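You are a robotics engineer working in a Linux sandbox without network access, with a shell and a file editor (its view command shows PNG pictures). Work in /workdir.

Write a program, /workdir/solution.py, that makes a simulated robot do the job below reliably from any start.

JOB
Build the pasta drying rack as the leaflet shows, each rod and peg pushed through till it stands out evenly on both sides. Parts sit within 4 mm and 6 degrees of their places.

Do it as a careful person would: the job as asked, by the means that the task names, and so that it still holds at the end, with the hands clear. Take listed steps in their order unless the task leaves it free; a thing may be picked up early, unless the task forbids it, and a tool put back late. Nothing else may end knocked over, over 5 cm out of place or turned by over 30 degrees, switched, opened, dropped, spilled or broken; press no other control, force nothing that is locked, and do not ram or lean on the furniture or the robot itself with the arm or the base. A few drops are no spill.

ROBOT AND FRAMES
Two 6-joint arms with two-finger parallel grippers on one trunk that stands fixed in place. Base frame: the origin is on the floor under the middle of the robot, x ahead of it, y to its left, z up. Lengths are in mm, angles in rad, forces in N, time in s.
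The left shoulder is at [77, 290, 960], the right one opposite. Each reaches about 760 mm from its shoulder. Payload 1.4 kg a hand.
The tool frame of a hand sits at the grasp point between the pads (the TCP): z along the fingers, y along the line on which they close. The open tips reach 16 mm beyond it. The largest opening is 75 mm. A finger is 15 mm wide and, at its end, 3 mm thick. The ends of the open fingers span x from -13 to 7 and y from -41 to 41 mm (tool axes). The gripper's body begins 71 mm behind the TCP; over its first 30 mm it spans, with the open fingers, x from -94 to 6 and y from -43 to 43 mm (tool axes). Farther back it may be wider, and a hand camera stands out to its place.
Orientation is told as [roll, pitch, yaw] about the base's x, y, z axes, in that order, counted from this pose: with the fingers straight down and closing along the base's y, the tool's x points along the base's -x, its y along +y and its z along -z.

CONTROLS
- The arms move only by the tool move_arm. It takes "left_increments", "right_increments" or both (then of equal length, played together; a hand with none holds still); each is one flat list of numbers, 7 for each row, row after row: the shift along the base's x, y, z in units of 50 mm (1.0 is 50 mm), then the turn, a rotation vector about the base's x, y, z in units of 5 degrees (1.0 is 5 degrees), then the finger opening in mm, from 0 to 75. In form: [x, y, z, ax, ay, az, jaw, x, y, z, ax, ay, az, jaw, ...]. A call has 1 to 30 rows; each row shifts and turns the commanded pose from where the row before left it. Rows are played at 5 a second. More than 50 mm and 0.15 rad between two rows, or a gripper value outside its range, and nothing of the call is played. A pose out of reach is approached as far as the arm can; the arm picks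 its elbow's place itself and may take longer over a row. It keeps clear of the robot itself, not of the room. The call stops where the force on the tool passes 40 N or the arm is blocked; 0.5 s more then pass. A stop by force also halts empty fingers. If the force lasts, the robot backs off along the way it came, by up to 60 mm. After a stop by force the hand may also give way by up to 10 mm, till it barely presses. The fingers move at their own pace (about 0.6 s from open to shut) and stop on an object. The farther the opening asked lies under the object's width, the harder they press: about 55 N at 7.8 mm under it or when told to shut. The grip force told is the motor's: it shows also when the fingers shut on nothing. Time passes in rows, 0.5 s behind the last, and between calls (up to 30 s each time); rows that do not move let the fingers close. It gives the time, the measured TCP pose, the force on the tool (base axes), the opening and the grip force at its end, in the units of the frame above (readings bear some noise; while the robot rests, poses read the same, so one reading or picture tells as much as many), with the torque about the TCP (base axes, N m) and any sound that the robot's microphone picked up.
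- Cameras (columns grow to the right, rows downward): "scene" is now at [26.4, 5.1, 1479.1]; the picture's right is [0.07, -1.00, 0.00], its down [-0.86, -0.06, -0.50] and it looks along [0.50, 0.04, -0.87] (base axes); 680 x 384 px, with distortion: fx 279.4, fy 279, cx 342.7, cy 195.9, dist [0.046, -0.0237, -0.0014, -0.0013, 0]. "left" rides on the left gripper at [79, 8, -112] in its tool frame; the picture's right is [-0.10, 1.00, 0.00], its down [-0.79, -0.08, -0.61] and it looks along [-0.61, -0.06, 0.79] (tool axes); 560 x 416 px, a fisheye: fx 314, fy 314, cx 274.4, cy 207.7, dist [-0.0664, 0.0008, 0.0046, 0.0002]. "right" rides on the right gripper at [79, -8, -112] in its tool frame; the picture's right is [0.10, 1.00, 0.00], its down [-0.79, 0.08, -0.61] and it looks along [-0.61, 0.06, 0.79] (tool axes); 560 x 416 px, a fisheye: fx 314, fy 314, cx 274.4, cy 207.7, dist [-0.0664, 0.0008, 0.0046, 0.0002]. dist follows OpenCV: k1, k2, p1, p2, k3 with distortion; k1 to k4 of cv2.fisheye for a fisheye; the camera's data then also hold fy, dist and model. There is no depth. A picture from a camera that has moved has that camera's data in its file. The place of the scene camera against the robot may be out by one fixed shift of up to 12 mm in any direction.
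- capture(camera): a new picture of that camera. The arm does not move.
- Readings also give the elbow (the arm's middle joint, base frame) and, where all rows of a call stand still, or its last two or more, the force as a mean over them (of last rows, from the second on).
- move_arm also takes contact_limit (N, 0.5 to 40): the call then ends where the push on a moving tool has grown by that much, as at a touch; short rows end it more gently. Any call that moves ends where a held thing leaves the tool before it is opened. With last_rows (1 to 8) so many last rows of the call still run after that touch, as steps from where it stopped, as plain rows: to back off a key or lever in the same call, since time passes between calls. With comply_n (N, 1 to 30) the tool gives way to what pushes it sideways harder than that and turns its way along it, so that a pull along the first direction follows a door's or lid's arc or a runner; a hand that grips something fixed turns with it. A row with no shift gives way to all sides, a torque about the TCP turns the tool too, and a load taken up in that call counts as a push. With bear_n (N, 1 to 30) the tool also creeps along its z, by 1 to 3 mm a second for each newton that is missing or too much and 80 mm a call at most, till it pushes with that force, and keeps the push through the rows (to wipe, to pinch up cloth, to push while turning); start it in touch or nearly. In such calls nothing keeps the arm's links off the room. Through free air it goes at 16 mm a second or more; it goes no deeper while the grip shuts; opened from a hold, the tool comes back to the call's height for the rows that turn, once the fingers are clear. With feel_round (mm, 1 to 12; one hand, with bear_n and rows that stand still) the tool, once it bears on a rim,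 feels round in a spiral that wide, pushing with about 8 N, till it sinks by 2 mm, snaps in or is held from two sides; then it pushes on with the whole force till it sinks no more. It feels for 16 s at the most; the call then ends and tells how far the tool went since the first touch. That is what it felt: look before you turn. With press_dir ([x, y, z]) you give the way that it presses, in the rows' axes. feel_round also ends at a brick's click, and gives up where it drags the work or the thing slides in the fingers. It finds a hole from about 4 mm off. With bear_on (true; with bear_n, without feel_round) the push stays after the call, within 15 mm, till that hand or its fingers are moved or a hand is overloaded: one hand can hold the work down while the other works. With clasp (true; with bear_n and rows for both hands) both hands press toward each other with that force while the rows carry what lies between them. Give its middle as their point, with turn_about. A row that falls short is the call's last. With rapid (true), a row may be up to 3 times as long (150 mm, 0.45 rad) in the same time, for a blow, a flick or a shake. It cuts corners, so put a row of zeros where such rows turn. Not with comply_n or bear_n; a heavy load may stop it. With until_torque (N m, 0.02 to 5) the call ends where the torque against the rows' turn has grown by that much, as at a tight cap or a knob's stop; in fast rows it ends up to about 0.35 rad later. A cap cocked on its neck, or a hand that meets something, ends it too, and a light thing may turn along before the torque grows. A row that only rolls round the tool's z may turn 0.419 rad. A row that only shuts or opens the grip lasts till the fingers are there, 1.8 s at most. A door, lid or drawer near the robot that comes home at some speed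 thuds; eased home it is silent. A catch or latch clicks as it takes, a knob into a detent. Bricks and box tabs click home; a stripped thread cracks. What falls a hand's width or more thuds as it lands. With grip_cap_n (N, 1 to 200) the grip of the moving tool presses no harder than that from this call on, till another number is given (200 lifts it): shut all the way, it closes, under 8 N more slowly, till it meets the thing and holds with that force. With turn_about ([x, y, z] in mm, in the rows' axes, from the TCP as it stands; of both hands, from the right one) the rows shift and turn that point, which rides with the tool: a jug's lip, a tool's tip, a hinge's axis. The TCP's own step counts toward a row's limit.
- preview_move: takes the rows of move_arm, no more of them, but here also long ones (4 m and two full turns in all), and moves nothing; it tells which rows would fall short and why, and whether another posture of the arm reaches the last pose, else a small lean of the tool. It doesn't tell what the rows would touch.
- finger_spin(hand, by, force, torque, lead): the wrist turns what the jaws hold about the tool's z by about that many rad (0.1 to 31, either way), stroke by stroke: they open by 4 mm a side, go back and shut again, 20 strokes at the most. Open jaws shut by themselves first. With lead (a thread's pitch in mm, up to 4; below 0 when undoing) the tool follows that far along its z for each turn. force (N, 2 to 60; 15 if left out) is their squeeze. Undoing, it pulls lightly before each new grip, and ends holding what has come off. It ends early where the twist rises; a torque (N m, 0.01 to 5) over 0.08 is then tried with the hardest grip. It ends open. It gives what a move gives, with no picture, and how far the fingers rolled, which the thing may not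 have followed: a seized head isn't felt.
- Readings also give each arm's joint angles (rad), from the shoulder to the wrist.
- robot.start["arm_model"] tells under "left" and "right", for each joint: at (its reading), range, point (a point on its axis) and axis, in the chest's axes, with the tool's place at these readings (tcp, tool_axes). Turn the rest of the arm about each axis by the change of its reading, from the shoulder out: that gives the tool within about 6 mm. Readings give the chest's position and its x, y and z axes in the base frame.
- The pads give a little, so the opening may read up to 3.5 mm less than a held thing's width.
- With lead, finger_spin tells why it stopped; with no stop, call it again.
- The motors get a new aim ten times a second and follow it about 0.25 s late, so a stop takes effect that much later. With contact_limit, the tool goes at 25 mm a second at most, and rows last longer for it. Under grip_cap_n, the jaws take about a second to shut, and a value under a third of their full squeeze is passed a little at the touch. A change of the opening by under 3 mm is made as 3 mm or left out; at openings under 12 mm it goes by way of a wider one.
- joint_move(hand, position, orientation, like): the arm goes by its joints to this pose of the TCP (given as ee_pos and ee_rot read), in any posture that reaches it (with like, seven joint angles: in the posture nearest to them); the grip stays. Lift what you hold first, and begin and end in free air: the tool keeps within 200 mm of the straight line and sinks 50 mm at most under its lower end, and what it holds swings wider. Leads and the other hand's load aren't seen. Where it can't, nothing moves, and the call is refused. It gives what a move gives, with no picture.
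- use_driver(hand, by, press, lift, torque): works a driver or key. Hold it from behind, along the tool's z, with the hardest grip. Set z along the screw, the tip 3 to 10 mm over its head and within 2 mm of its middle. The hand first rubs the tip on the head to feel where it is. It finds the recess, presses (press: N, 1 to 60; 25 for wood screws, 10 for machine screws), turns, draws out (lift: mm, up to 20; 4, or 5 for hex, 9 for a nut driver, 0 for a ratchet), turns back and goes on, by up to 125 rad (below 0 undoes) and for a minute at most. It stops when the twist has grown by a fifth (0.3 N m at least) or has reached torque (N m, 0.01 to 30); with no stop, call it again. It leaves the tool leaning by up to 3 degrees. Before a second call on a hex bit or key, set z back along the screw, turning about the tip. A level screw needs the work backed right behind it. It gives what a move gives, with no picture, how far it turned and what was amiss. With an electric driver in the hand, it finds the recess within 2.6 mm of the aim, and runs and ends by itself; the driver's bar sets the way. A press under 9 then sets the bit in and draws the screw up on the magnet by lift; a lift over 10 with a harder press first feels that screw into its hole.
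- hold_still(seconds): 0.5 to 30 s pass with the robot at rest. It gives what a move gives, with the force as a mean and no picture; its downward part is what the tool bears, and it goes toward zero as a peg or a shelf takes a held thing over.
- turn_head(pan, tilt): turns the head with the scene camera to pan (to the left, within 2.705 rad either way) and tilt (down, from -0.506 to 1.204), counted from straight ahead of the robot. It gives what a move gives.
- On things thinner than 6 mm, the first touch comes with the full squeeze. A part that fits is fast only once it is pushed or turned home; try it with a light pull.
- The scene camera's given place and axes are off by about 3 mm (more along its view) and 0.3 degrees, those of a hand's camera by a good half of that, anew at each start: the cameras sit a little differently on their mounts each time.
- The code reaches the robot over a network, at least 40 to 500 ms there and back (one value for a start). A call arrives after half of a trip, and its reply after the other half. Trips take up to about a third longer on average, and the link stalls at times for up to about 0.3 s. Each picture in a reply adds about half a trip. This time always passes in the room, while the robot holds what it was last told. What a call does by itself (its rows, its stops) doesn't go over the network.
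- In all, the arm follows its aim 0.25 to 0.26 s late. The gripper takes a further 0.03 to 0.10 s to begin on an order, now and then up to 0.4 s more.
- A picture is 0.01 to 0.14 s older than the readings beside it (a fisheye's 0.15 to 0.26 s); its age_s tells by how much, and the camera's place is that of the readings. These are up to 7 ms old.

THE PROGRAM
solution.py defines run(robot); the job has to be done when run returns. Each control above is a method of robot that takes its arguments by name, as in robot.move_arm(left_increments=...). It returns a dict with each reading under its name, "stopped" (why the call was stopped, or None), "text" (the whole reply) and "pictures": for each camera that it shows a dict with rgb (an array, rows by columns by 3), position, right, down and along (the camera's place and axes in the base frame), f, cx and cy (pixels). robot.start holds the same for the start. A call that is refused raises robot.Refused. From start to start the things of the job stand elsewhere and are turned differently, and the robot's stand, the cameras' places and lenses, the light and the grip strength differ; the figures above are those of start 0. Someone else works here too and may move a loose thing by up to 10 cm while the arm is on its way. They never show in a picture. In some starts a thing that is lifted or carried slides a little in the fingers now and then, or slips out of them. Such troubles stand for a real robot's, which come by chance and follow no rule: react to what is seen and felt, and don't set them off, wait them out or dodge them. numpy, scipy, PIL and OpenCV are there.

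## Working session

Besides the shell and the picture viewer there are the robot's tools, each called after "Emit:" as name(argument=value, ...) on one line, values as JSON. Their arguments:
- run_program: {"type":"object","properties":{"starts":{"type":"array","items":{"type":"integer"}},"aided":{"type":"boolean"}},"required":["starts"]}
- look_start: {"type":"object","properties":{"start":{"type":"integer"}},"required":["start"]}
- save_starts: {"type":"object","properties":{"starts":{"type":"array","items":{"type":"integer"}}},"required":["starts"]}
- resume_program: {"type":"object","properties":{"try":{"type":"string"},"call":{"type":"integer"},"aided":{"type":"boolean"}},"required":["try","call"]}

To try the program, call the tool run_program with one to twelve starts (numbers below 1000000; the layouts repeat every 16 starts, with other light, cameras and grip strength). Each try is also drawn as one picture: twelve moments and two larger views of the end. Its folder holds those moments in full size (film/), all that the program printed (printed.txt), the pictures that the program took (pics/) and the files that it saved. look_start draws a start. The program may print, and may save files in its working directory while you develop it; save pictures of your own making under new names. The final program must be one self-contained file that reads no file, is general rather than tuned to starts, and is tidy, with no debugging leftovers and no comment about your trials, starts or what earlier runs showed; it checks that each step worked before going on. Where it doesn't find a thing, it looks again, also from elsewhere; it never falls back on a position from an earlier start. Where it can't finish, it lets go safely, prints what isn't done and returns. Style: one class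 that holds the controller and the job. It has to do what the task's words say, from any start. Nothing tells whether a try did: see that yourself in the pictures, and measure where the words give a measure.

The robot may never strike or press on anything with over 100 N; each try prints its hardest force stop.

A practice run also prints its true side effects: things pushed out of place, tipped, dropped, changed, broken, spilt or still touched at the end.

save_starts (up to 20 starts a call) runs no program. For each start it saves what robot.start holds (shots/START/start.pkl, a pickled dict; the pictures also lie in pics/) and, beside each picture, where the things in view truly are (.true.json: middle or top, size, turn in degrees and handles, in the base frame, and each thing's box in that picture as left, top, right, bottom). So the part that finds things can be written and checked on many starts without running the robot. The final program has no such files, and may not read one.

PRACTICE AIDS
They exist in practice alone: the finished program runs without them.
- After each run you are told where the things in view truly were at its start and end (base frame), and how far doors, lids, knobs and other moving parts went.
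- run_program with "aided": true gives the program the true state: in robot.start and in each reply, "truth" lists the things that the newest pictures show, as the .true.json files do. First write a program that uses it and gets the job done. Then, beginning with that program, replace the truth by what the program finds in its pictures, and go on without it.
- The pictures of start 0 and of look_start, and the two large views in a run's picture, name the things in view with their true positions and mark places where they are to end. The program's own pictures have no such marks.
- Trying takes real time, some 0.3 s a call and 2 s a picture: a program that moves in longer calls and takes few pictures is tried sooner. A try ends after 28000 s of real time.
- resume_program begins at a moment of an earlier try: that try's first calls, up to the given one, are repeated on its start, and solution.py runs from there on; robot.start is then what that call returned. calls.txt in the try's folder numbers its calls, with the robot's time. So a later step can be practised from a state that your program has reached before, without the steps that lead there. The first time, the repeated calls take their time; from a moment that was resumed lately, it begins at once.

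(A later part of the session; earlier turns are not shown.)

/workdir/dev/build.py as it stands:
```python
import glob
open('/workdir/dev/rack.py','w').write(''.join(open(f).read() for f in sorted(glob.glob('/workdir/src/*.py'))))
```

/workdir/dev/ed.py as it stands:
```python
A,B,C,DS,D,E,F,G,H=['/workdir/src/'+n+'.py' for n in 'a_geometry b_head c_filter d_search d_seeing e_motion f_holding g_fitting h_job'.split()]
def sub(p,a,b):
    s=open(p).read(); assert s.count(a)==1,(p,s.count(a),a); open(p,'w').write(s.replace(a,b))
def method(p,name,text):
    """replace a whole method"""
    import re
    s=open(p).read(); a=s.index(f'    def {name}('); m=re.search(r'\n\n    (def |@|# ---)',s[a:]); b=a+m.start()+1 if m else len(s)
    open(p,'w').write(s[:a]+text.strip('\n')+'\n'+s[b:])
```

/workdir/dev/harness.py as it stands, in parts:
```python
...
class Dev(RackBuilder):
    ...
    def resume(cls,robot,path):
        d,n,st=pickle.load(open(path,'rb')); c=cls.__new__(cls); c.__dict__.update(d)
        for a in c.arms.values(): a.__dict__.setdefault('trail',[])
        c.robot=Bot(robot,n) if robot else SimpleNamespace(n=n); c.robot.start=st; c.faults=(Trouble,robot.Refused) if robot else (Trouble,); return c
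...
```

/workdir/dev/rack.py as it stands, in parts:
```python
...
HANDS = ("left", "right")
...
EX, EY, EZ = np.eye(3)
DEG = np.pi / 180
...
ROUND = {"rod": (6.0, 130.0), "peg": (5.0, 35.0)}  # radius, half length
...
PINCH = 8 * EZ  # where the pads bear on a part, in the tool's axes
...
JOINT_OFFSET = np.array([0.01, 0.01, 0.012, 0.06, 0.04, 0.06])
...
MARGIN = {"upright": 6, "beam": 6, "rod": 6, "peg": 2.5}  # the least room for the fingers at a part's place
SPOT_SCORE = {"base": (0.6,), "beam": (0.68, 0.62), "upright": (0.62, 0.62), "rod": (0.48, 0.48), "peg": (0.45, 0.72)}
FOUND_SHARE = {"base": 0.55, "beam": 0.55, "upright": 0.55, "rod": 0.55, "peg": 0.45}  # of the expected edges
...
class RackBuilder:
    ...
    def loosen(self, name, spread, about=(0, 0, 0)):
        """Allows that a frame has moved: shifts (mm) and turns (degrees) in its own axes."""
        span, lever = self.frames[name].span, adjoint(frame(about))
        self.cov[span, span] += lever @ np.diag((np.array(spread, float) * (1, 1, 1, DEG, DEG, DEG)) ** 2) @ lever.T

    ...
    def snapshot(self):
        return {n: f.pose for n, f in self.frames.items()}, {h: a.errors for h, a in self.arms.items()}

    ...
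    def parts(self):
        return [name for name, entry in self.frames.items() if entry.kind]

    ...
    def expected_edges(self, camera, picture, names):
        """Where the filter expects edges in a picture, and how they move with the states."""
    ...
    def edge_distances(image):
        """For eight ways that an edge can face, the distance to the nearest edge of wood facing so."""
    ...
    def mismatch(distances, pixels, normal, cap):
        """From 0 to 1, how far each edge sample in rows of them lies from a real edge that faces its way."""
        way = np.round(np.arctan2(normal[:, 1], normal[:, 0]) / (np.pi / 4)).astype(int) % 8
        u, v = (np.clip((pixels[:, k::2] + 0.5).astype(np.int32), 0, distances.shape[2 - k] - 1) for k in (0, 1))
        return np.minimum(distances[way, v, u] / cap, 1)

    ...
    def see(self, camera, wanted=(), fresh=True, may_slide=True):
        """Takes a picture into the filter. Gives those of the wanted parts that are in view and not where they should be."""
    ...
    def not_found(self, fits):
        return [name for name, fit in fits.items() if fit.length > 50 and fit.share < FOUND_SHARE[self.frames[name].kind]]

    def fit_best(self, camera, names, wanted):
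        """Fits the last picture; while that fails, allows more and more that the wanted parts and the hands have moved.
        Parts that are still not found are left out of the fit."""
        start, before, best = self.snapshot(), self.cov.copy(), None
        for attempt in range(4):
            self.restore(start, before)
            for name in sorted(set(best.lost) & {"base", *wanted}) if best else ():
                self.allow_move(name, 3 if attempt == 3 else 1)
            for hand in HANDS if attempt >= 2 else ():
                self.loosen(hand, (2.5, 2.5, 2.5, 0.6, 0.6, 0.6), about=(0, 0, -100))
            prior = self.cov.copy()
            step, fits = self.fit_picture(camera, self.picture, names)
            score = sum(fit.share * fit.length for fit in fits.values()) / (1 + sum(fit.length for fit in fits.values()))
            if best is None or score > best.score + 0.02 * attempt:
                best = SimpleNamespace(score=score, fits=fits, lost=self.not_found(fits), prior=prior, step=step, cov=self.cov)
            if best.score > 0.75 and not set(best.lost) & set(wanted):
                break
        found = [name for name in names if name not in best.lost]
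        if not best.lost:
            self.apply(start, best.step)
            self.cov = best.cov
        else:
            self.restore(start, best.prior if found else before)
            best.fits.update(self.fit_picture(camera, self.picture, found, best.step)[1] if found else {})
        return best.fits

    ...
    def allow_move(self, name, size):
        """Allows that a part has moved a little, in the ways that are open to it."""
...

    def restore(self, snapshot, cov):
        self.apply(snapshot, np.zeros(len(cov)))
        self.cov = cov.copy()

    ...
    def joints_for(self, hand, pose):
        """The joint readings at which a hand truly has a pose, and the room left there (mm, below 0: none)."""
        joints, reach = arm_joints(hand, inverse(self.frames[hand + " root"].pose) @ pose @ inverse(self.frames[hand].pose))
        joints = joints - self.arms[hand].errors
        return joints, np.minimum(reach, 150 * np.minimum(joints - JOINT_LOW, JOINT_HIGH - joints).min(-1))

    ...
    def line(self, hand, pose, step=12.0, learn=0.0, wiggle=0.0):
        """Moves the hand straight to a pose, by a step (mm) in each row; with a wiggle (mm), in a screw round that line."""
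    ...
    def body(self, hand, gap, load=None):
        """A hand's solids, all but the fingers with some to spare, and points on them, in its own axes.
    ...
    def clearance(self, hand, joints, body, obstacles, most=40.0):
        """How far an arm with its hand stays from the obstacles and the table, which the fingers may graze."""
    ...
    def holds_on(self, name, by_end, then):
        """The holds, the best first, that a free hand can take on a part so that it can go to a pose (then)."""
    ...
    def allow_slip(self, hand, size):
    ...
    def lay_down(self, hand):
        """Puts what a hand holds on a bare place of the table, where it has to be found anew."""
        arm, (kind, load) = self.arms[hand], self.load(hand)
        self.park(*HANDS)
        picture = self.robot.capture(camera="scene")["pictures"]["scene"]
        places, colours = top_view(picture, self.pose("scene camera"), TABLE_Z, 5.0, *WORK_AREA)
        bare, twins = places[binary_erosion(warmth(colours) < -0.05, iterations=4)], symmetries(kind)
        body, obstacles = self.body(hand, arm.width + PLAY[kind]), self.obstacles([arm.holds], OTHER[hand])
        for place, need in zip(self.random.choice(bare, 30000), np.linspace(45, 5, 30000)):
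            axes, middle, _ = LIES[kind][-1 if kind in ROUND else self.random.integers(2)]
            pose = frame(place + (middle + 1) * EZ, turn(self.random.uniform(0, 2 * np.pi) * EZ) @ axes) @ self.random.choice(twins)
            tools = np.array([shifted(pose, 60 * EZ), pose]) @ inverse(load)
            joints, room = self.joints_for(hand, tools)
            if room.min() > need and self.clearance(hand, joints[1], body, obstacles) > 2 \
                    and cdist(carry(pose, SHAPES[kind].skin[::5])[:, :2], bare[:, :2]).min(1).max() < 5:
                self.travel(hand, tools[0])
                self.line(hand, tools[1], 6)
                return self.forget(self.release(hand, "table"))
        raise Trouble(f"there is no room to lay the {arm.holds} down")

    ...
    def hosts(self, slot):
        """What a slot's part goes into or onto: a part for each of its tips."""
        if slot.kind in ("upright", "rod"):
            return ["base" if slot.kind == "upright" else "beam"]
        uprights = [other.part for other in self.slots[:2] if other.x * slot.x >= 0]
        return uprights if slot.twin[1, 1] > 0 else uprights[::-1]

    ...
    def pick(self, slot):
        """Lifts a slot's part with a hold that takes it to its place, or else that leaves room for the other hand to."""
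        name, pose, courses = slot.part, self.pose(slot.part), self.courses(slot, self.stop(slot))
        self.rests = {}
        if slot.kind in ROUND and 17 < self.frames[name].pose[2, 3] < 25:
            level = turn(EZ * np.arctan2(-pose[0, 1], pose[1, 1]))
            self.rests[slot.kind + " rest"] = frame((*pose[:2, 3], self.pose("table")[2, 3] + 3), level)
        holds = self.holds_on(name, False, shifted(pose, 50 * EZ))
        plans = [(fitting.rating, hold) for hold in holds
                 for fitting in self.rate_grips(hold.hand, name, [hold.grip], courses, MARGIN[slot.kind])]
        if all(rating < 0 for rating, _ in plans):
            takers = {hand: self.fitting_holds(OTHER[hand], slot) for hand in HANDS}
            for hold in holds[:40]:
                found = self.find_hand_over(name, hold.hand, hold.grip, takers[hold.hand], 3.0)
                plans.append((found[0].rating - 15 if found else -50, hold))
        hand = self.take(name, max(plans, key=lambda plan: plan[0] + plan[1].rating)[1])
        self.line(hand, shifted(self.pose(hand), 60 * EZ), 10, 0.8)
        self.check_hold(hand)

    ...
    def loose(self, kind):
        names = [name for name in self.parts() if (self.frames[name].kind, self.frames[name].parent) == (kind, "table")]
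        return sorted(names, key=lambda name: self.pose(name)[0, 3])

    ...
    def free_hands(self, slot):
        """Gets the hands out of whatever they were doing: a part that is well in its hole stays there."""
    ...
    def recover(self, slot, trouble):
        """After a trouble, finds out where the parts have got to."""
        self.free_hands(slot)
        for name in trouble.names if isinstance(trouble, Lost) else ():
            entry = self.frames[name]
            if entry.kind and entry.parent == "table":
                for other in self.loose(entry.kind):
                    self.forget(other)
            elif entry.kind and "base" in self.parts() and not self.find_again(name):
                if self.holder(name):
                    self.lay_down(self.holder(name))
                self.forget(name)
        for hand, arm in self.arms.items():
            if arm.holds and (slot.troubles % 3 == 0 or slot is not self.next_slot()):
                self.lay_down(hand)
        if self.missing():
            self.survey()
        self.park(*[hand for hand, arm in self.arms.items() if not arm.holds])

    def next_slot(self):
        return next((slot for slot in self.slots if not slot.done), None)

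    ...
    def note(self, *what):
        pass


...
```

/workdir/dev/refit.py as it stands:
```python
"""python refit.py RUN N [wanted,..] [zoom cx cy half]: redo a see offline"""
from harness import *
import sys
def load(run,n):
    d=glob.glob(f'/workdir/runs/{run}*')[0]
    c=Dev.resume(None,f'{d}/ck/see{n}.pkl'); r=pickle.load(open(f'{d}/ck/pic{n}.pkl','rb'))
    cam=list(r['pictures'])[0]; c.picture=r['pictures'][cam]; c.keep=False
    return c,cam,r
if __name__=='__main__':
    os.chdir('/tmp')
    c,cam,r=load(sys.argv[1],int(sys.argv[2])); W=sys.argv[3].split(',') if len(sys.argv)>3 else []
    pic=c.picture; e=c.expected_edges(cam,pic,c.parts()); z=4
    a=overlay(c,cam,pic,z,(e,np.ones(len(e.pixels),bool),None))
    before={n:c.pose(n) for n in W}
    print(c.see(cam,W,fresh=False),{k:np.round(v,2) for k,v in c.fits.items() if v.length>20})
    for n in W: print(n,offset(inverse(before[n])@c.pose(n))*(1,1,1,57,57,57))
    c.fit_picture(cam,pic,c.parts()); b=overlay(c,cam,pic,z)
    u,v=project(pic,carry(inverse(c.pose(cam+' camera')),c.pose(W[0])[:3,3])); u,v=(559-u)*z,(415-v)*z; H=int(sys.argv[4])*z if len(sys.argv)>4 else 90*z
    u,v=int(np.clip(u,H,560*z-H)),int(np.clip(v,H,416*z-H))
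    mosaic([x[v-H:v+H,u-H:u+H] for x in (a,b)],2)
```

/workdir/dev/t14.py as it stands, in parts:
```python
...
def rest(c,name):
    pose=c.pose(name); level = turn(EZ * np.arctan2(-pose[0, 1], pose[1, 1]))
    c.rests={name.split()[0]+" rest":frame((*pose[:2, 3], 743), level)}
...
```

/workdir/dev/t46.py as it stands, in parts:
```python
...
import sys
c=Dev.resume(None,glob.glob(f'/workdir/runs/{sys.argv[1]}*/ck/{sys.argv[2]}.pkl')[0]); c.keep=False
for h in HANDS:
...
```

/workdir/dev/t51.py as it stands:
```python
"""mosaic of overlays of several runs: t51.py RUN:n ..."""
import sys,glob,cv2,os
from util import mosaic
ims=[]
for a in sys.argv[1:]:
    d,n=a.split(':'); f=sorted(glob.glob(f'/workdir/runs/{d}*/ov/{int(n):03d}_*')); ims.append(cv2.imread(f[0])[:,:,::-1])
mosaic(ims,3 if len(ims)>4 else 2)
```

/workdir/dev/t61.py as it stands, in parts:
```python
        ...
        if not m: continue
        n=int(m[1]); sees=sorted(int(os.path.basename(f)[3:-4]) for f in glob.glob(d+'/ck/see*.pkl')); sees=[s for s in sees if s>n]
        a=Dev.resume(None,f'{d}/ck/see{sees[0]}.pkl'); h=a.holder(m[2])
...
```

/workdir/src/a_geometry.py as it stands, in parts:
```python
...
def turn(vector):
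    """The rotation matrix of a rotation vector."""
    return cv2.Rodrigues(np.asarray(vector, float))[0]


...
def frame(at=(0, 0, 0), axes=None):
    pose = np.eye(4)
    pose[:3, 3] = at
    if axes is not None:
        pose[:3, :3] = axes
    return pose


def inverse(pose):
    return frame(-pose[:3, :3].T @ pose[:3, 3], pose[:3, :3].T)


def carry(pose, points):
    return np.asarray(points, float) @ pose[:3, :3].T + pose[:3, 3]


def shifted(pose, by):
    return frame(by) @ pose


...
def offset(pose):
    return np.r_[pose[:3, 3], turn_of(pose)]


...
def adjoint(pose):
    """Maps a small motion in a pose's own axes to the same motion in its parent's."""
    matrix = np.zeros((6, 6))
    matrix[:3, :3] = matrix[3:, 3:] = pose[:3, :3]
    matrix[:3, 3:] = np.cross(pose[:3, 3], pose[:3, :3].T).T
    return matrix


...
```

View /workdir/pics/m.png

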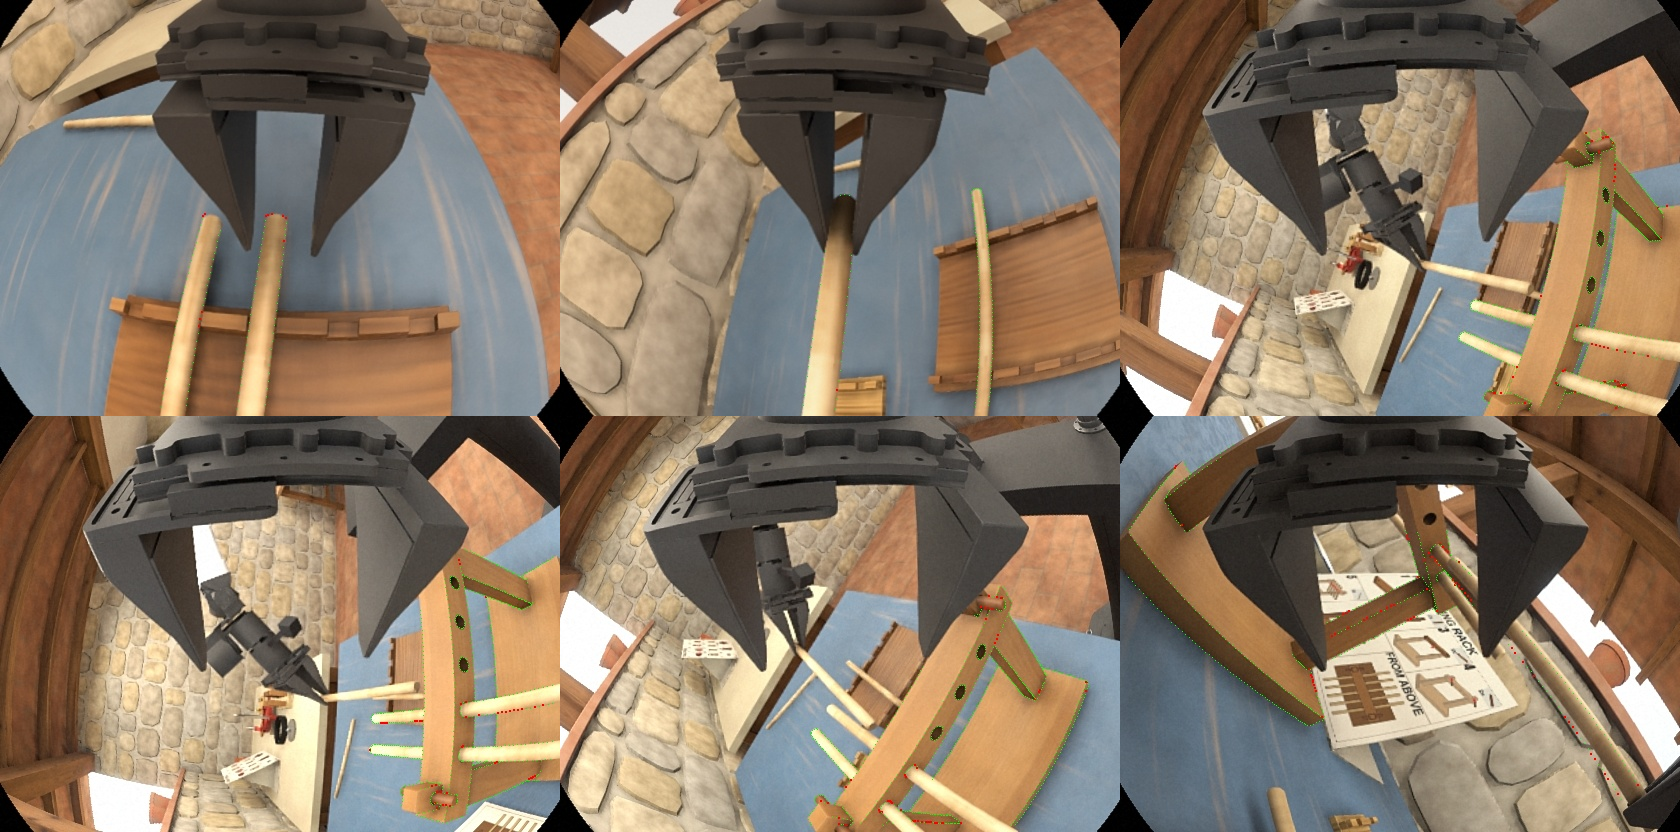

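```bash
cd /workdir/dev; export OMP_NUM_THREADS=1 OPENBLAS_NUM_THREADS=1; cat > t63.py <<'EOF'
"""arm calibration over a run"""
from harness import *
import sys
d=glob.glob(f'/workdir/runs/{sys.argv[1]}*')[0]
N=sorted(int(os.path.basename(f)[3:-4]) for f in glob.glob(d+'/ck/see*.pkl'))
lo,hi,st=map(int,sys.argv[2:5]); c0=None
for n in [n for n in N if lo<=n<=hi][::st]:
    c=Dev.resume(None,f'{d}/ck/see{n}.pkl'); c0=c0 or c
    s=f'{n}'
    for h in HANDS:
        s+=f' | {h[0]} err {np.round(np.degrees(c.arms[h].errors),1)} wander {np.round(offset(c.frames[h].pose)*(1,1,1,57,57,57),1)} cam {np.round(offset(inverse(c0.frames[h+" camera"].pose)@c.frames[h+" camera"].pose)*(1,1,1,57,57,57),1)}'
    print(re.sub(r' +',' ',s))
EOF
sed -i '2a import re' t63.py; python t63.py 052_start217 380 660 5; python refit.py 052_start217 604 "rod 2" 150
```

```text
384 | l err [-0. 0.5 0.3 -0.3 0.3 -0.7] wander [-0. -0. 0. -0. -0. -0.] cam [0. 0. 0. 0. 0. 0.] | r err [ 0.1 0.7 -0. 2.7 -0.1 -2.5] wander [ 0. 0. -0. -0. -0. -0.] cam [0. 0. 0. 0. 0. 0.]
400 | l err [ 0. 0.5 0.3 -0.3 0.3 -0.8] wander [-0.1 0. 0.1 0. 0. 0. ] cam [-0. 0.1 0.1 0. -0. 0. ] | r err [ 0.1 0.7 -0. 2.8 -0. -2.4] wander [-0. -0.7 0. 0.1 -0. 0. ] cam [-0. 0. -0. -0. -0. 0.]
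408 | l err [ 0. 0.5 0.3 -0.2 0.3 -0.8] wander [-0. 0.4 0.3 -0. 0.1 -0.1] cam [-0. 0.1 0.1 0. 0. 0. ] | r err [ 0.1 0.7 -0. 2.8 -0. -2.4] wander [ 0.1 -0.6 0.1 0. 0.1 0.1] cam [-0. 0. -0. 0. -0. 0.]
416 | l err [ 0. 0.5 0.3 -0.2 0.3 -0.8] wander [-0.1 0.4 0.3 -0. 0.1 -0.1] cam [-0. 0.1 0.1 0. 0. 0. ] | r err [ 0.1 0.8 -0. 2.8 -0. -2.5] wander [-0.7 -0.6 0.1 0. 0. -0. ] cam [-0. 0.1 0. 0. -0. 0. ]
425 | l err [ 0. 0.5 0.3 -0.3 0.4 -0.8] wander [-0.1 0.4 0.2 -0. 0.1 -0.1] cam [-0. 0.1 0.1 0. 0. 0. ] | r err [ 0.1 0.8 -0. 2.8 -0. -2.5] wander [-0.2 -0.1 -0.1 0. 0. -0. ] cam [-0. 0.1 0. 0. -0. 0. ]
443 | l err [ 0. 0.5 0.3 -0.3 0.4 -0.8] wander [ 0. 0. 0. -0. 0. -0.] cam [-0. 0.1 0.1 0. 0. 0. ] | r err [ 0.1 0.7 0. 2.8 0.2 -2.6] wander [ 5.1 -3.5 -4.2 1.5 3.2 -2.5] cam [ 0.1 0.1 -0.1 0. -0. 0. ]
457 | l err [ 0. 0.5 0.4 -0.4 0.4 -0.8] wander [-0. 0. 0. -0. -0. 0.] cam [-0.1 0.2 0.3 0. 0. 0. ] | r err [ 0.1 0.7 0. 2.8 0.4 -2.7] wander [ 6.9 -3.9 0.2 1.3 2.8 -1.5] cam [ 0.1 0.1 -0. 0. -0. 0. ]
471 | l err [ 0.1 0.5 0.4 -0.3 0.3 -0.9] wander [ 0. -0. 0. 0. 0. 0.] cam [-0.1 0.1 0.3 0. -0. 0. ] | r err [ 0.1 0.7 0. 2.8 0.5 -2.8] wander [ 6.2 -4.2 -0.1 1.4 2.5 -1.4] cam [ 0.1 0.1 -0. 0. -0.1 0. ]
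489 | l err [ 0.2 0.5 0.4 -0.3 0.1 -0.8] wander [ 0. 0. 0. -0. 0. 0.] cam [-0.1 0.1 0.3 0. 0. 0. ] | r err [ 0.2 0.6 0. 2.8 0.8 -2.9] wander [ 5.8 -2.7 -0.9 1.3 2.5 -1.4] cam [ 0.1 0.1 0. 0. -0.1 0. ]
500 | l err [ 0.2 0.4 0.4 -0.3 0.1 -0.8] wander [ 0.3 -0. 0. -0. -0. 0. ] cam [-0.1 0.1 0.4 0. 0. 0. ] | r err [ 0.2 0.6 0. 3. 1. -2.8] wander [ 4.6 -1.4 0.6 2.3 2.5 -0.2] cam [ 0.2 0. 0.1 0. -0.1 0. ]
509 | l err [ 0. 0.5 0.4 -0.3 0.2 -0.7] wander [ 2. -0.4 1.6 -0.1 0. 0.1] cam [-0.2 0. 0.3 0. 0. 0.1] | r err [ 0.2 0.6 0. 3.2 1.1 -2.8] wander [ 2.5 -0.6 1.8 2. 1.7 0.1] cam [ 0.2 -0. 0.2 0. -0.1 0. ]
520 | l err [ 0. 0.6 0.4 -0.5 0.4 -0.6] wander [-0.8 1.3 1.6 0.3 -0. 0.1] cam [-0.1 0.1 0.3 0. 0. 0.1] | r err [ 0.3 0.6 -0. 3.5 1.1 -2.6] wander [ 1.8 -0. 1.6 1.7 1.3 0.2] cam [ 0.2 -0. 0.3 0. -0.1 0. ]
527 | l err [ 0. 0.6 0.4 -0.5 0.3 -0.6] wander [ 4.1 3.5 -1.1 -0.2 1.9 1.9] cam [-0.1 0.1 0.3 0. 0. 0.1] | r err [ 0.2 0.6 0. 3.5 1.1 -2.7] wander [-0.3 -4.8 -1.3 1.3 0.2 -0.1] cam [ 0.2 -0. 0.2 0. -0.1 0. ]
535 | l err [-0. 0.6 0.4 -0.5 0.3 -0.6] wander [-0.2 0. 0.1 -0. -0. -0. ] cam [-0.1 0.1 0.4 0. 0. 0.1] | r err [ 0.2 0.7 0.1 3.6 1.1 -2.7] wander [ 0.3 -3.7 -0.8 0.9 0.1 -0. ] cam [ 0.2 -0. 0.2 0. -0.1 0. ]
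543 | l err [-0.1 0.6 0.4 -0.4 0. -0.6] wander [-0.7 -2.9 -1.9 0.2 -0.2 0.2] cam [-0.2 0.2 0.5 -0. 0. 0.1] | r err [ 0.2 0.7 0. 3.6 1.1 -2.7] wander [-4.1 1.5 0.5 -0.3 -0.8 -0.3] cam [ 0.2 -0. 0.2 0. -0.1 0. ]
554 | l err [-0.1 0.5 0.4 -0.3 0.1 -0.7] wander [ 0.6 0.2 -0.3 0. 0. -0. ] cam [-0.1 0.2 0.5 -0. 0. 0.1] | r err [ 0.2 0.7 0. 3.5 1. -2.7] wander [-3.5 1.4 -0.1 -0.5 -0.7 -0.5] cam [ 0.2 -0. 0.2 0. -0.1 0. ]
563 | l err [-0. 0.5 0.4 -0.2 0.1 -0.7] wander [ 0.9 -0.5 -0.8 0. -0. -0. ] cam [-0.1 0.2 0.5 -0. 0. 0.1] | r err [ 0.2 0.7 -0. 3.5 0.8 -2.7] wander [-2.6 1.1 0.4 -0.4 -0.5 -0. ] cam [ 0.2 0. 0.2 0. -0.1 0. ]
571 | l err [-0. 0.5 0.4 -0.2 0.1 -0.8] wander [ 0.4 -0.7 -0.9 0.2 0.2 -0.1] cam [-0.1 0.2 0.5 -0. 0. 0.1] | r err [ 0.1 0.6 -0. 3.3 0.7 -2.7] wander [-1.7 1.6 0.3 -0.5 -0.5 -0.1] cam [ 0.2 0. 0.2 0. -0.1 0. ]
578 | l err [-0. 0.5 0.4 -0.2 0.1 -0.8] wander [ 0.2 -0.6 -0.8 0.2 0.2 -0.1] cam [-0.1 0.2 0.5 -0. 0. 0.1] | r err [ 0.2 0.6 -0. 3.2 0.8 -2.7] wander [-0.1 1.4 0.9 -0.5 -0.2 -0.1] cam [ 0.2 0. 0.2 0. -0.1 0. ]
597 | l err [-0. 0.5 0.4 -0.3 0.1 -0.9] wander [ 0. -0. -0. -0. 0. -0.] cam [-0.2 0.2 0.6 -0. 0. 0.1] | r err [ 0.3 0.6 -0.1 3.2 0.5 -3.3] wander [-0. 0. -0. -0. -0. -0.] cam [ 0.1 -0. 0.2 0. -0.1 0. ]
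611 | l err [ 0. 0.5 0.4 -0.2 0. -1. ] wander [ 0. 0. 0. -0. -0. 0.] cam [-0.2 0.2 0.5 -0. 0. 0.1] | r err [ 0.3 0.6 -0.1 3.5 0.5 -3.5] wander [ 2.1 -1.6 -1.9 0.5 1. -2.1] cam [ 0.1 0. 0.2 0. -0.1 0. ]
624 | l err [ 0.1 0.5 0.4 -0.1 0. -1. ] wander [ 0. -0. 0. -0. -0. 0.] cam [-0.2 0.1 0.6 -0. 0. 0.1] | r err [ 0.3 0.5 -0.1 3.6 0.6 -3.7] wander [ 2. -1.5 -2.2 0.5 1.2 -2.2] cam [ 0.1 0. 0.2 0. -0.1 0. ]
642 | l err [ 0. 0.5 0.3 -0.2 0. -1. ] wander [ 0. 0. -0. -0. 0. 0.] cam [-0.2 0.2 0.4 0. 0. 0.1] | r err [ 0.3 0.6 -0.1 3.6 0.6 -3.8] wander [ 0. -0. -0. 0. 0. -0.] cam [ 0.1 0. 0.3 0. -0.1 0. ]
653 | l err [-0. 0.6 0.3 -0.2 0.1 -1. ] wander [ 1. 0.2 -0.8 -0.1 -0.1 -0. ] cam [-0.2 0.2 0.3 0. 0. 0.1] | r err [ 0.3 0.6 -0.2 3.7 0.7 -4. ] wander [ 0.9 -0.4 -1.3 0.2 0.6 -0.9] cam [ 0.1 0. 0.3 0. -0.1 0. ]
[603] see left bem:0.98/888 ro2:0.15/205 ro4:0.79/293 pe0:0.69/64
['rod 2'] {'base': array([  0.99, 192.3 ,   0.  ]), 'beam': array([  0.98, 887.83,   0.  ]), 'upright 0': array([  1.  , 228.05,   0.  ]), 'upright 1': array([  0.91, 243.37,   0.  ]), 'rod 0': array([  0.99, 293.76,   5.49]), 'rod 2': array([  0.15, 204.72,  -0.07]), 'rod 4': array([  0.79, 292.9 ,   9.2 ]), 'peg 0': array([ 0.69, 63.57, 17.52])}
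rod 2 [ 0.01  0.01 -0.02 -0.    0.   -0.  ]
```

```bash
cd /workdir; cat src/d_search.py; grep -n "PINCH\|^LIES" -A0 src/a_geometry.py; grep -n "^LIES" -A8 src/a_geometry.py
```

```text
    # ---------------------------------------------------------------- finding

    def blanked(self, camera, picture):
        """A picture with the parts blacked out that are in the rack or in a hand."""
        rgb, into = picture["rgb"].copy(), inverse(self.pose(camera + " camera"))
        for name in self.parts() if "base" in self.parts() else ():
            points = carry(into @ self.pose(name), SHAPES[self.frames[name].kind].skin)
            if self.frames[name].parent != "table" and points[:, 2].min() > 20:
                outline = cv2.convexHull(project(picture, points).round().astype(np.int32))
                cv2.fillConvexPoly(rgb, outline, (0, 0, 0))
                cv2.polylines(rgb, [outline], True, (0, 0, 0), 5)
        return {**picture, "rgb": rgb}

    def spot(self, camera, picture, kind, lie, count, area=WORK_AREA):
        """The best places in a picture for a kind of part that lies on the table, clear of the known parts: score, pose."""
        axes, middle, top = LIES[kind][lie]
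        cell, step = {"peg": (1.5, 6), "peg rest": (3.0, 10), "rod": (2.5, 2)}.get(kind, (3.0, 3))
        places, colours = top_view(self.blanked(camera, picture), self.pose(camera + " camera"), TABLE_Z + top, cell, *area)
        table = table_and_leaflet(colours)[0]
        if not table.any():
            return []
        image, places = likeness(kind, lie, colours, table), places - EZ * (top - middle)
        scores, yaws = np.full(image.shape, -1.0), np.zeros(image.shape)
        for yaw in np.arange(-90, 270 if kind == "upright" else 90, step) * DEG:
            score = cv2.filter2D(image, -1, stencil(kind, turn(EZ * yaw) @ axes, cell), borderType=cv2.BORDER_CONSTANT)
            yaws[score > scores], scores = yaw, np.maximum(score, scores)
        spots, known = [], [(self.frames[name].kind, self.pose(name)) for name in self.parts()]
        while len(spots) < count:
            for other, pose in known:
                scores[depth_in(other, carry(inverse(pose), places)) < (4 if other == "base" and kind in ROUND else 12)] = -1
            best = np.unravel_index(scores.argmax(), scores.shape)
            known = [(kind, frame(places[best], turn(EZ * yaws[best]) @ axes))]
            spots.append((scores[best], known[0][1]))
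        return spots

    def register(self, name, camera, pose, slack):
        """Takes a part that a camera spotted into the filter; it lies level, give or take some slack (mm)."""
        kind, view = name.split()[0], self.pose(camera + " camera")
        upward = np.abs(pose[2, :3]) > 0.7
        spread = np.r_[np.where(upward, slack, 30), np.where(upward, 10, slack / 3)]
        spread[4] *= kind not in ROUND
        self.add_frame(name, "table", shifted(pose, -TABLE_Z * EZ), spread, kind)
        self.assume(name, camera + " camera", inverse(view) @ pose,
                    [None if up else 4 + slack for up in upward] + [(4 if kind == "peg" else 2) if up else None for up in upward])

    def spot_missing(self, camera, picture, point=None, reach=0.0):
        """Looks in a picture, all over or round a point, for the parts whose places are not known, and confirms them.
        Pegs are too small for the head's camera."""
        sought = self.missing()
        for kind in KIT:
            around = reach + (0 if kind == "peg" else 150)
            area = (point[:2] - around, point[:2] + around) if reach else WORK_AREA
            for lie in range(len(LIES[kind])):
                names = [name for name in self.missing() if name.startswith(kind)]
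                if not names or (kind == "peg" and camera == "scene"):
                    break
                spots = self.spot(camera, picture, kind, lie, len(names), area)
                self.note("spots", kind, lie, [round(score, 2) for score, _ in spots])
                for name, (score, pose) in zip(names, spots):
                    if score > SPOT_SCORE[kind][lie]:
                        if kind == "base" and pose[0, 0] < 0:
                            pose = pose @ frame(axes=turn(EZ * np.pi))
                        disturbed = name in self.frames and kind != "base"
                        self.register(name, camera, pose, (8 if kind == "rod" else 1.5) if disturbed else 0.2)
        self.confirm([name for name in sought if name in self.parts()])

    def missing(self):
        return [name for name in NAMES if name not in self.parts()]

    def forget(self, name):
        """Strikes a part off the known ones, and its place in the rack off the filled ones."""
        self.frames[name].kind = None
        for slot in self.slots:
            if slot.part == name:
                slot.part, slot.done = None, False
        for rider in self.parts() if name != "base" else ():
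            if self.frames[rider].parent == name:
                self.attach(rider, "base")

    def overlook(self, point, height):
        """Brings a free hand's camera high over a point of the table. Gives the hand, or None."""
        for hand in sorted(HANDS, key=lambda side: np.linalg.norm(arm_root(side) - point)):
            heading = np.arctan2(*(point - arm_root(hand))[1::-1])
            body, obstacles = self.body(hand, 75), self.obstacles()
            for lean, aside in product(np.arange(5, 56, 10) * DEG, (0, 0.5, -0.5)):
                pose = frame(point, tool_axes(heading + aside, lean)) @ frame((-15, 0, -height))
                joints, room = self.joints_for(hand, pose)
                if not self.arms[hand].holds and room > 15 and self.clearance(hand, joints, body, obstacles) > 35:
                    self.park(OTHER[hand])
                    self.travel(hand, pose)
                    self.set_jaw(hand, 75)
                    return hand
        return None

    def note_leaflet(self, picture):
        """Puts a screen of obstacle points where the leaflet stands, with some to spare on both sides."""
        places, colours = top_view(picture, self.pose("scene camera"), TABLE_Z, 3.0, *WORK_AREA)
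        sheet = table_and_leaflet(colours)[1]
        columns = np.nonzero(sheet.any(0))[0]
        if len(columns) > 40:
            columns = columns[len(columns) // 4:-len(columns) // 4]
            foot = places[sheet[:, columns].argmax(0), columns]
            line = np.polyfit(foot[:, 1], foot[:, 0], 1)
            y, z = np.meshgrid(foot[:, 1].mean() + np.arange(-300, 301, 15), np.arange(0, 281, 15))
            self.leaflet = np.stack([np.polyval(line, y) + 0.15 * z, y, TABLE_Z + z], -1).reshape(-1, 3)

    def survey(self):
        """Finds the parts whose places are not known: with the head's camera, then with the hands' from above."""
        self.park(*HANDS)
        picture = self.robot.capture(camera="scene")["pictures"]["scene"]
        if not len(self.leaflet):
            self.note_leaflet(picture)
        self.spot_missing("scene", picture)
        hints = []
        for kind in {name.split()[0] for name in self.missing()}:
            hints += [(score + 0.2, pose) for score, pose in self.spot("scene", picture, "peg rest" if kind == "peg" else kind, 0, 2)]
            hints += self.spot("scene", picture, kind, -1, 3)
        self.note("hints", [(round(score, 2), pose[:2, 3].round()) for score, pose in hints])
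        stops = [(pose[:3, 3], 130) for score, pose in sorted(hints, key=lambda hint: -hint[0]) if score > 0.45]
        stops += [(np.array([x, y, TABLE_Z]), 220) for x, y in product((350, 580), (-450, -220, 10, 240, 470))]
        for point, height in stops:
            hand = self.missing() and self.overlook(point, height)
            if hand:
                self.see(hand)
                self.spot_missing(hand, self.picture, point, 0.7 * height)

    def confirm(self, names):
        """Checks spotted parts from above with the hands' cameras, and forgets those that are not there."""
        while names:
            point = self.pose(names[0])[:3, 3]
            hand = self.overlook(point, 130 if names[0].startswith("peg") else 170)
            near = [name for name in names if hand and np.linalg.norm(self.pose(name)[:3, 3] - point) < 170]
            lost = self.see(hand, near) if hand else []
            clear = [name for name in near if self.fits[name].length > 1.5 * SHAPES[self.frames[name].kind].radius]
            for name in lost:
                self.forget(name)
            names = [name for name in names[1:] if name not in lost + clear]
56:PINCH = 8 * EZ  # where the pads bear on a part, in the tool's axes
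--
443:    return frame(PINCH - axes @ carry(inverse(load), PINCH), axes)
--
468:LIES = {
468:LIES = {
469-    "base": [(np.eye(3), 11, 22)],
470-    "beam": [(np.eye(3), 14, 28), (turn(EX * np.pi / 2), 20, 40)],
471-    "upright": [(np.c_[EY, EZ, EX], 11, 22), (np.c_[EZ, -EY, EX], 18, 36)],
472-    "rod": [(np.eye(3), 22, 22), (np.eye(3), 6, 6)],
473-    "peg": [(np.eye(3), 21, 21), (np.eye(3), 5, 5)],
474-    "peg rest": [(np.eye(3), 3, 10)],
475-}
476-FINGERS = {side: solid(finger_corners(side)) for side in (-1, 1)}
```

```bash
cd /workdir/dev; export OMP_NUM_THREADS=1 OPENBLAS_NUM_THREADS=1; cat > e9.py <<'EOF'
from ed import *
method(D,'see','''    def see(self, camera, wanted=(), fresh=True, may_scan=True):
        """Takes a picture into the filter. Gives those of the wanted parts that are in view and not where they should be."""
        if fresh:
            self.picture = self.robot.capture(camera=camera)["pictures"][camera]
        eye, start, before = self.pose(camera + " camera")[:3, 3], self.snapshot(), self.cov.copy()
        names = [name for name in self.parts() if name in wanted or self.frames[name].kind not in ROUND
                 or np.linalg.norm(self.pose(name)[:3, 3] - eye) < 330]
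        self.fits = self.fit_best(camera, names, wanted)
        for name in wanted if may_scan else ():
            entry, fit = self.frames[name], self.fits[name]
            if entry.parent in HANDS and entry.kind != "peg" and fit.share < 0.7 and self.swivel(camera, name, start[0][name]):
                start[0][name] = entry.pose
                self.restore(start, before)
                self.allow_slip(entry.parent, 1.0)
                return self.see(camera, wanted, fresh=False, may_scan=False)
            free = entry.kind == "rod" or entry.kind == "peg" and entry.parent not in HANDS
            if free and fit.ends < -3 and self.slide(camera, name):
                self.cov = before
                self.loosen(name, (0, 4, 0, 0, 0, 0))
                return self.see(camera, wanted, fresh=False, may_scan=False)
        self.note("see", camera, self.picture, self.fits)
        return [name for name in wanted if name in self.not_found(self.fits)]
''')
method(D,'slide','''    def try_poses(self, camera, name, poses):
        """For poses of a part in its parent, how much more of its outline and of its ends fits the last picture than not."""
        entry, distances, gains = self.frames[name], self.edge_distances(self.picture["rgb"].astype(np.float32)), []
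        for pose in poses:
            entry.pose, actual = pose, entry.pose
            edges = self.expected_edges(camera, self.picture, [name])
            found = edges.length * (1 - 2 * self.mismatch(distances, edges.pixels.reshape(1, -1), edges.normal, 3.5)[0])
            gains.append((found.sum(), found @ edges.end))
            entry.pose = actual
        return np.transpose(gains)

    def slide(self, camera, name):
        """Slides a rod or peg along itself, if its outline fits the last picture clearly better so. Gives whether it did."""
        entry = self.frames[name]
        shifts = np.linspace(-0.5, 0.5, 61) * ROUND[entry.kind][1]
        poses = [entry.pose @ frame(shift * EY) for shift in shifts]
        (outline, ends), middle = self.try_poses(camera, name, poses), len(shifts) // 2
        best = np.argmax(outline + 2 * ends)
        better = ends[best] > 3 and outline[best] > max(outline[middle] + 15, 0) and abs(shifts[best]) > 3
        self.note("slide", name, shifts[best], outline[[middle, best]], ends[[middle, best]], better)
        entry.pose = poses[best] if better else entry.pose
        return better

    def swivel(self, camera, name, start):
        """Turns a held part between the pads, if its outline fits the last picture clearly better so. Gives whether it did."""
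        entry, angles = self.frames[name], np.arange(-45, 46)
        poses = [frame(PINCH, turn(angle * DEG * EY)) @ frame(-PINCH) @ start for angle in angles]
        *outline, actual = self.try_poses(camera, name, poses + [entry.pose])[0]
        best = np.argmax(outline)
        better = outline[best] > max(actual + 50, 70) and abs(angles[best]) > 3
        self.note("swivel", name, angles[best], round(actual), round(outline[best]), better)
        entry.pose = poses[best] if better else entry.pose
        return better
''')
sub(D,'''        """Fits the last picture; while that fails, allows more and more that the wanted parts and the hands have moved.
        Parts that are still not found are left out of the fit."""
''','''        """Fits the last picture; while that fails, allows more and more that the wanted or loose parts, then the hands too,
        have moved. Parts that are still not found are left out of the fit."""
''')
sub(D,'''            for name in sorted(set(best.lost) & {"base", *wanted}) if best else ():
                self.allow_move(name, 3 if attempt == 3 else 1)
''','''            for name in best.lost if best else ():
                if name in wanted or self.frames[name].parent == "table":
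                    self.allow_move(name, 3 if attempt == 3 else 1)
''')
sub(D,'''    def restore(self, snapshot, cov):
''','''    def allow_shove(self, names, about):
        """Allows that loose parts have been shoved over the table together, as with their rest."""
        lever = np.zeros((len(self.cov), 6))
        for name in names:
            lever[self.frames[name].span] = adjoint(inverse(self.pose(name)) @ frame(about)) * (4, 4, 0, 0, 0, 2 * DEG)
        self.cov += lever @ lever.T

    def restore(self, snapshot, cov):
''')
sub(G,'''        holds = self.holds_on(name, False, shifted(pose, 50 * EZ))
''','''        holds = self.holds_on(name, False, shifted(pose, (LIFT[slot.kind] - 10) * EZ))
''')
sub(G,'''        self.line(hand, shifted(self.pose(hand), 60 * EZ), 10, 0.8)
''','''        self.line(hand, shifted(self.pose(hand), LIFT[slot.kind] * EZ), 10, 0.8)
        self.allow_shove(self.loose(slot.kind) if slot.kind in ROUND else [], pose[:3, 3])
''')
sub(B,'''SPOT_SCORE =''','''LIFT = {"upright": 60, "beam": 60, "rod": 115, "peg": 60}  # a rod that is held at its end may droop
SPOT_SCORE =''')
sub(F,'''            tools = np.array([shifted(pose, 60 * EZ), pose]) @ inverse(load)
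            joints, room = self.joints_for(hand, tools)
            if room.min() > need and self.clearance(hand, joints[1], body, obstacles) > 2 \\
''','''            drop = max(self.pose("table")[2, 3] + 1 - carry(pose @ inverse(load), body.points)[:, 2].min(), 0)
            tools = np.array([shifted(pose, (drop + up) * EZ) for up in (60, 0)]) @ inverse(load)
            joints, room = self.joints_for(hand, tools)
            if room.min() > need and drop < 14 - need / 5 and self.clearance(hand, joints[1], body, obstacles) > 2 \\
''')
sub(H,'''        """After a trouble, finds out where the parts have got to."""
        self.free_hands(slot)
''','''        """After a trouble, finds out where the parts have got to. Repeated troubles cast doubt on the arms' errors."""
        self.free_hands(slot)
        for arm in self.arms.values() if slot.troubles > 1 else ():
            self.cov[arm.span, arm.span] += np.diag((JOINT_OFFSET / 5) ** 2)
''')
EOF
python e9.py; python build.py; cat > t64.py <<'EOF'
"""redo sees of held parts with a low share: t64.py RUNS"""
from refit import *
import re
os.chdir('/tmp')
for d in sorted(sum([glob.glob(f'/workdir/runs/{a}*') for a in sys.argv[1:]],[])):
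    run=os.path.basename(d)
    for l in open(d+'/log.txt'):
        m=re.match(r'\[(\d+)\] see (left|right) (.*)',l)
        if not m: continue
        low={k:float(s) for k,s,L in re.findall(r'(\w+):([\d.]+)/(\d+)',m[3]) if float(s)<0.7}
        if not low: continue
        n=int(m[1])
        try: c=Dev.resume(None,f'{d}/ck/see{n}.pkl')
        except Exception: continue
        held=[p for p in c.parts() if c.frames[p].parent in HANDS and not p.startswith('peg') and p[:2]+p[-1] in low]
        if not held: continue
        c,cam,r=load(run,n); notes=[]; c.note=lambda *w:notes.append(w)
        slot=c.next_slot(); W=[held[0]]+(c.hosts(slot) if slot and slot.part==held[0] and cam!=c.frames[held[0]].parent else [])
        t=time.time(); c.see(cam,W,fresh=False)
        for w in notes:
            if w[0]=='swivel' and (w[-1] or w[4]>max(w[3]+25,35) and abs(w[2])>3): print(run,n,'own' if cam==c.frames[held[0]].parent else 'other',*w[1:],'was',low[held[0][:2]+held[0][-1]],'now %.2f/%.0f'%c.fits[held[0]][:2],'%.1fs'%(time.time()-t),flush=True)
EOF
timeout 570 python t64.py 052
```

```text
052_start214 469 other rod 4 -7 -79 39 False was 0.51 now 0.51/96 1.9s
052_start215 537 own rod 2 -4 32 116 True was 0.68 now 0.60/368 0.9s
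052_start217 440 own rod 4 -25 83 274 True was 0.61 now 1.00/326 2.5s
052_start217 600 other rod 2 35 -227 48 False was 0.16 now 0.16/242 2.1s
052_start217 735 other rod 2 -4 21 91 True was 0.67 now 0.79/157 1.1s
052_start218 417 other rod 2 -5 -67 49 False was 0.53 now 0.53/196 1.3s
052_start220 321 other rod 1 27 -223 58 False was 0.38 now 0.38/229 2.4s
052_start221 434 other rod 3 6 17 60 False was 0.57 now 0.57/133 0.6s
052_start221 436 other rod 3 8 -121 78 True was 0.4 now 0.99/177 2.0s
052_start221 438 other rod 3 8 -71 118 True was 0.5 now 0.96/211 2.4s
```

```bash
cd /workdir/dev; python t51.py 052_start218:410 052_start218:413 052_start218:417 052_start218:420 052_start215:537 052_start220:321; sed -n '/^\[4[12][0-9]\]/p;/^\[43[0-9]\]/p' ../runs/052_start218/log.txt | cut -c1-150 | tail -22; grep -a "^\[53[0-9]\]\|^\[54[0-3]\]" ../runs/052_start215/log.txt | cut -c1-150
```

```text
[413] see left bem:0.93/826 up0:0.96/434 ro2:0.57/280
[413] sight ['rod 2', 'beam'] [] [1.92 1.45 1.45]
[415] see left bem:0.98/800 up0:0.89/437 ro2:0.45/207
[415] sight ['rod 2', 'beam'] ['rod 2'] [1.91 1.45 1.44]
[417] see left bem:0.96/1297 up0:0.95/441 up1:0.85/513 ro2:0.53/196 pe0:0.59/51
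[417] sight ['rod 2', 'beam'] ['rod 2'] [1.91 1.44 1.44]
[417] tip rod 2 [ -1.91 -30.36 -45.43] [-9.63 -0.4   0.05] [1.91 1.44 1.44]
[420] see left bem:0.50/113 ro2:0.98/420
[422] tip rod 2 [  2.7  -34.57 -67.2 ] [-14.04  -0.85   0.05] [2.26 1.31 5.54]
[424] see right ro0:0.19/448 ro3:0.29/223
[427] see left bem:0.95/1169 up0:0.90/402 pe0:0.35/62 pe1:0.56/56
[427] sight ['rod 2', 'beam'] [] [0.96 1.74 1.38]
[429] see left bae:0.62/73 bem:0.97/1130 pe0:0.55/89 pe1:0.24/56
[429] sight ['rod 2', 'beam'] [] [1.02 1.35 1.11]
[431] see left bem:0.96/1289 pe0:0.39/81 pe1:0.30/55
[431] sight ['rod 2', 'beam'] [] [0.68 1.02 0.61]
[433] see left bem:0.96/1284 pe0:0.53/81 pe1:0.24/55
[434] see right ro0:0.21/475 ro3:0.29/229
[434] tip rod 2 [-0.23 -4.55  0.6 ] [0.14 0.43 0.03] [3.71 2.39 3.71]
[437] slide rod 2 2.166666666666659 [114.78 116.36] [3.55 5.82] False
[437] see left bem:0.79/768 up1:0.49/95 ro2:0.67/195 pe1:0.77/173
[437] sight ['rod 2', 'beam'] [] [0.57 1.25 3.47]
[531] see right bae:0.99/698 bem:0.90/458 up1:0.91/407 ro1:0.75/270 ro2:0.80/386 ro4:0.73/240 pe0:0.68/62
[531] tip rod 2 [-0.14 80.6  -0.24] [-0.39 -0.17  0.03] [0.26 0.3  0.35]
[531] drive 71.04345517047767 1.1539543411383235 69.4004927346385 [ 0.16 -0.08  0.36]
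[534] see right bae:0.99/766 bem:0.91/626 ro1:0.70/355 ro2:0.62/374 ro4:0.64/317
[534] tip rod 2 [ -0.25 114.94  -0.11] [-0.39 -0.31  0.12] [0.28 0.23 0.34]
[534] drive 34.70024636731925 0.0038806360509071602 35.05730729247499 [ 0.22 -0.12  0.34]
[537] see right bae:0.98/769 bem:0.91/884 up0:0.89/470 ro1:0.74/433 ro2:0.68/363 ro4:0.67/416 pe0:0.80/94 pe1:0.64/66
[537] tip rod 2 [  0.63 149.58  -0.47] [-0.43 -0.29 -0.2 ] [0.32 0.23 0.35]
[537] drive 0.0 0.2538232836599221 0.41611518203001197 [ 0.35 -0.16  0.48]
[537] tip rod 2 [  0.63 149.58  -0.47] [-0.43 -0.29 -0.2 ] [0.32 0.23 0.35]
[539] tip rod 2 [  0.63 149.58  -0.47] [-0.43 -0.   -0.2 ] [0.32 0.23 0.35]
[540] inspect rod 2 [] [  0.89 328.28  21.07]
[541] see right bae:0.97/565 bem:0.89/978 ro2:0.74/456 pe0:0.69/86 pe1:0.49/66
[541] inspect rod 2 [] [  0.74 455.8   31.09]
[541] tip rod 2 [  0.36 149.32  -0.96] [-0.34 -0.   -0.07] [0.22 0.24 0.34]
[541] DONE rod 2 t=1084 real=1172
[541] tip rod 0 [  45.8  -117.2  -182.84] [-0.59  0.14 25.71] [0.4  0.44 0.45]
```

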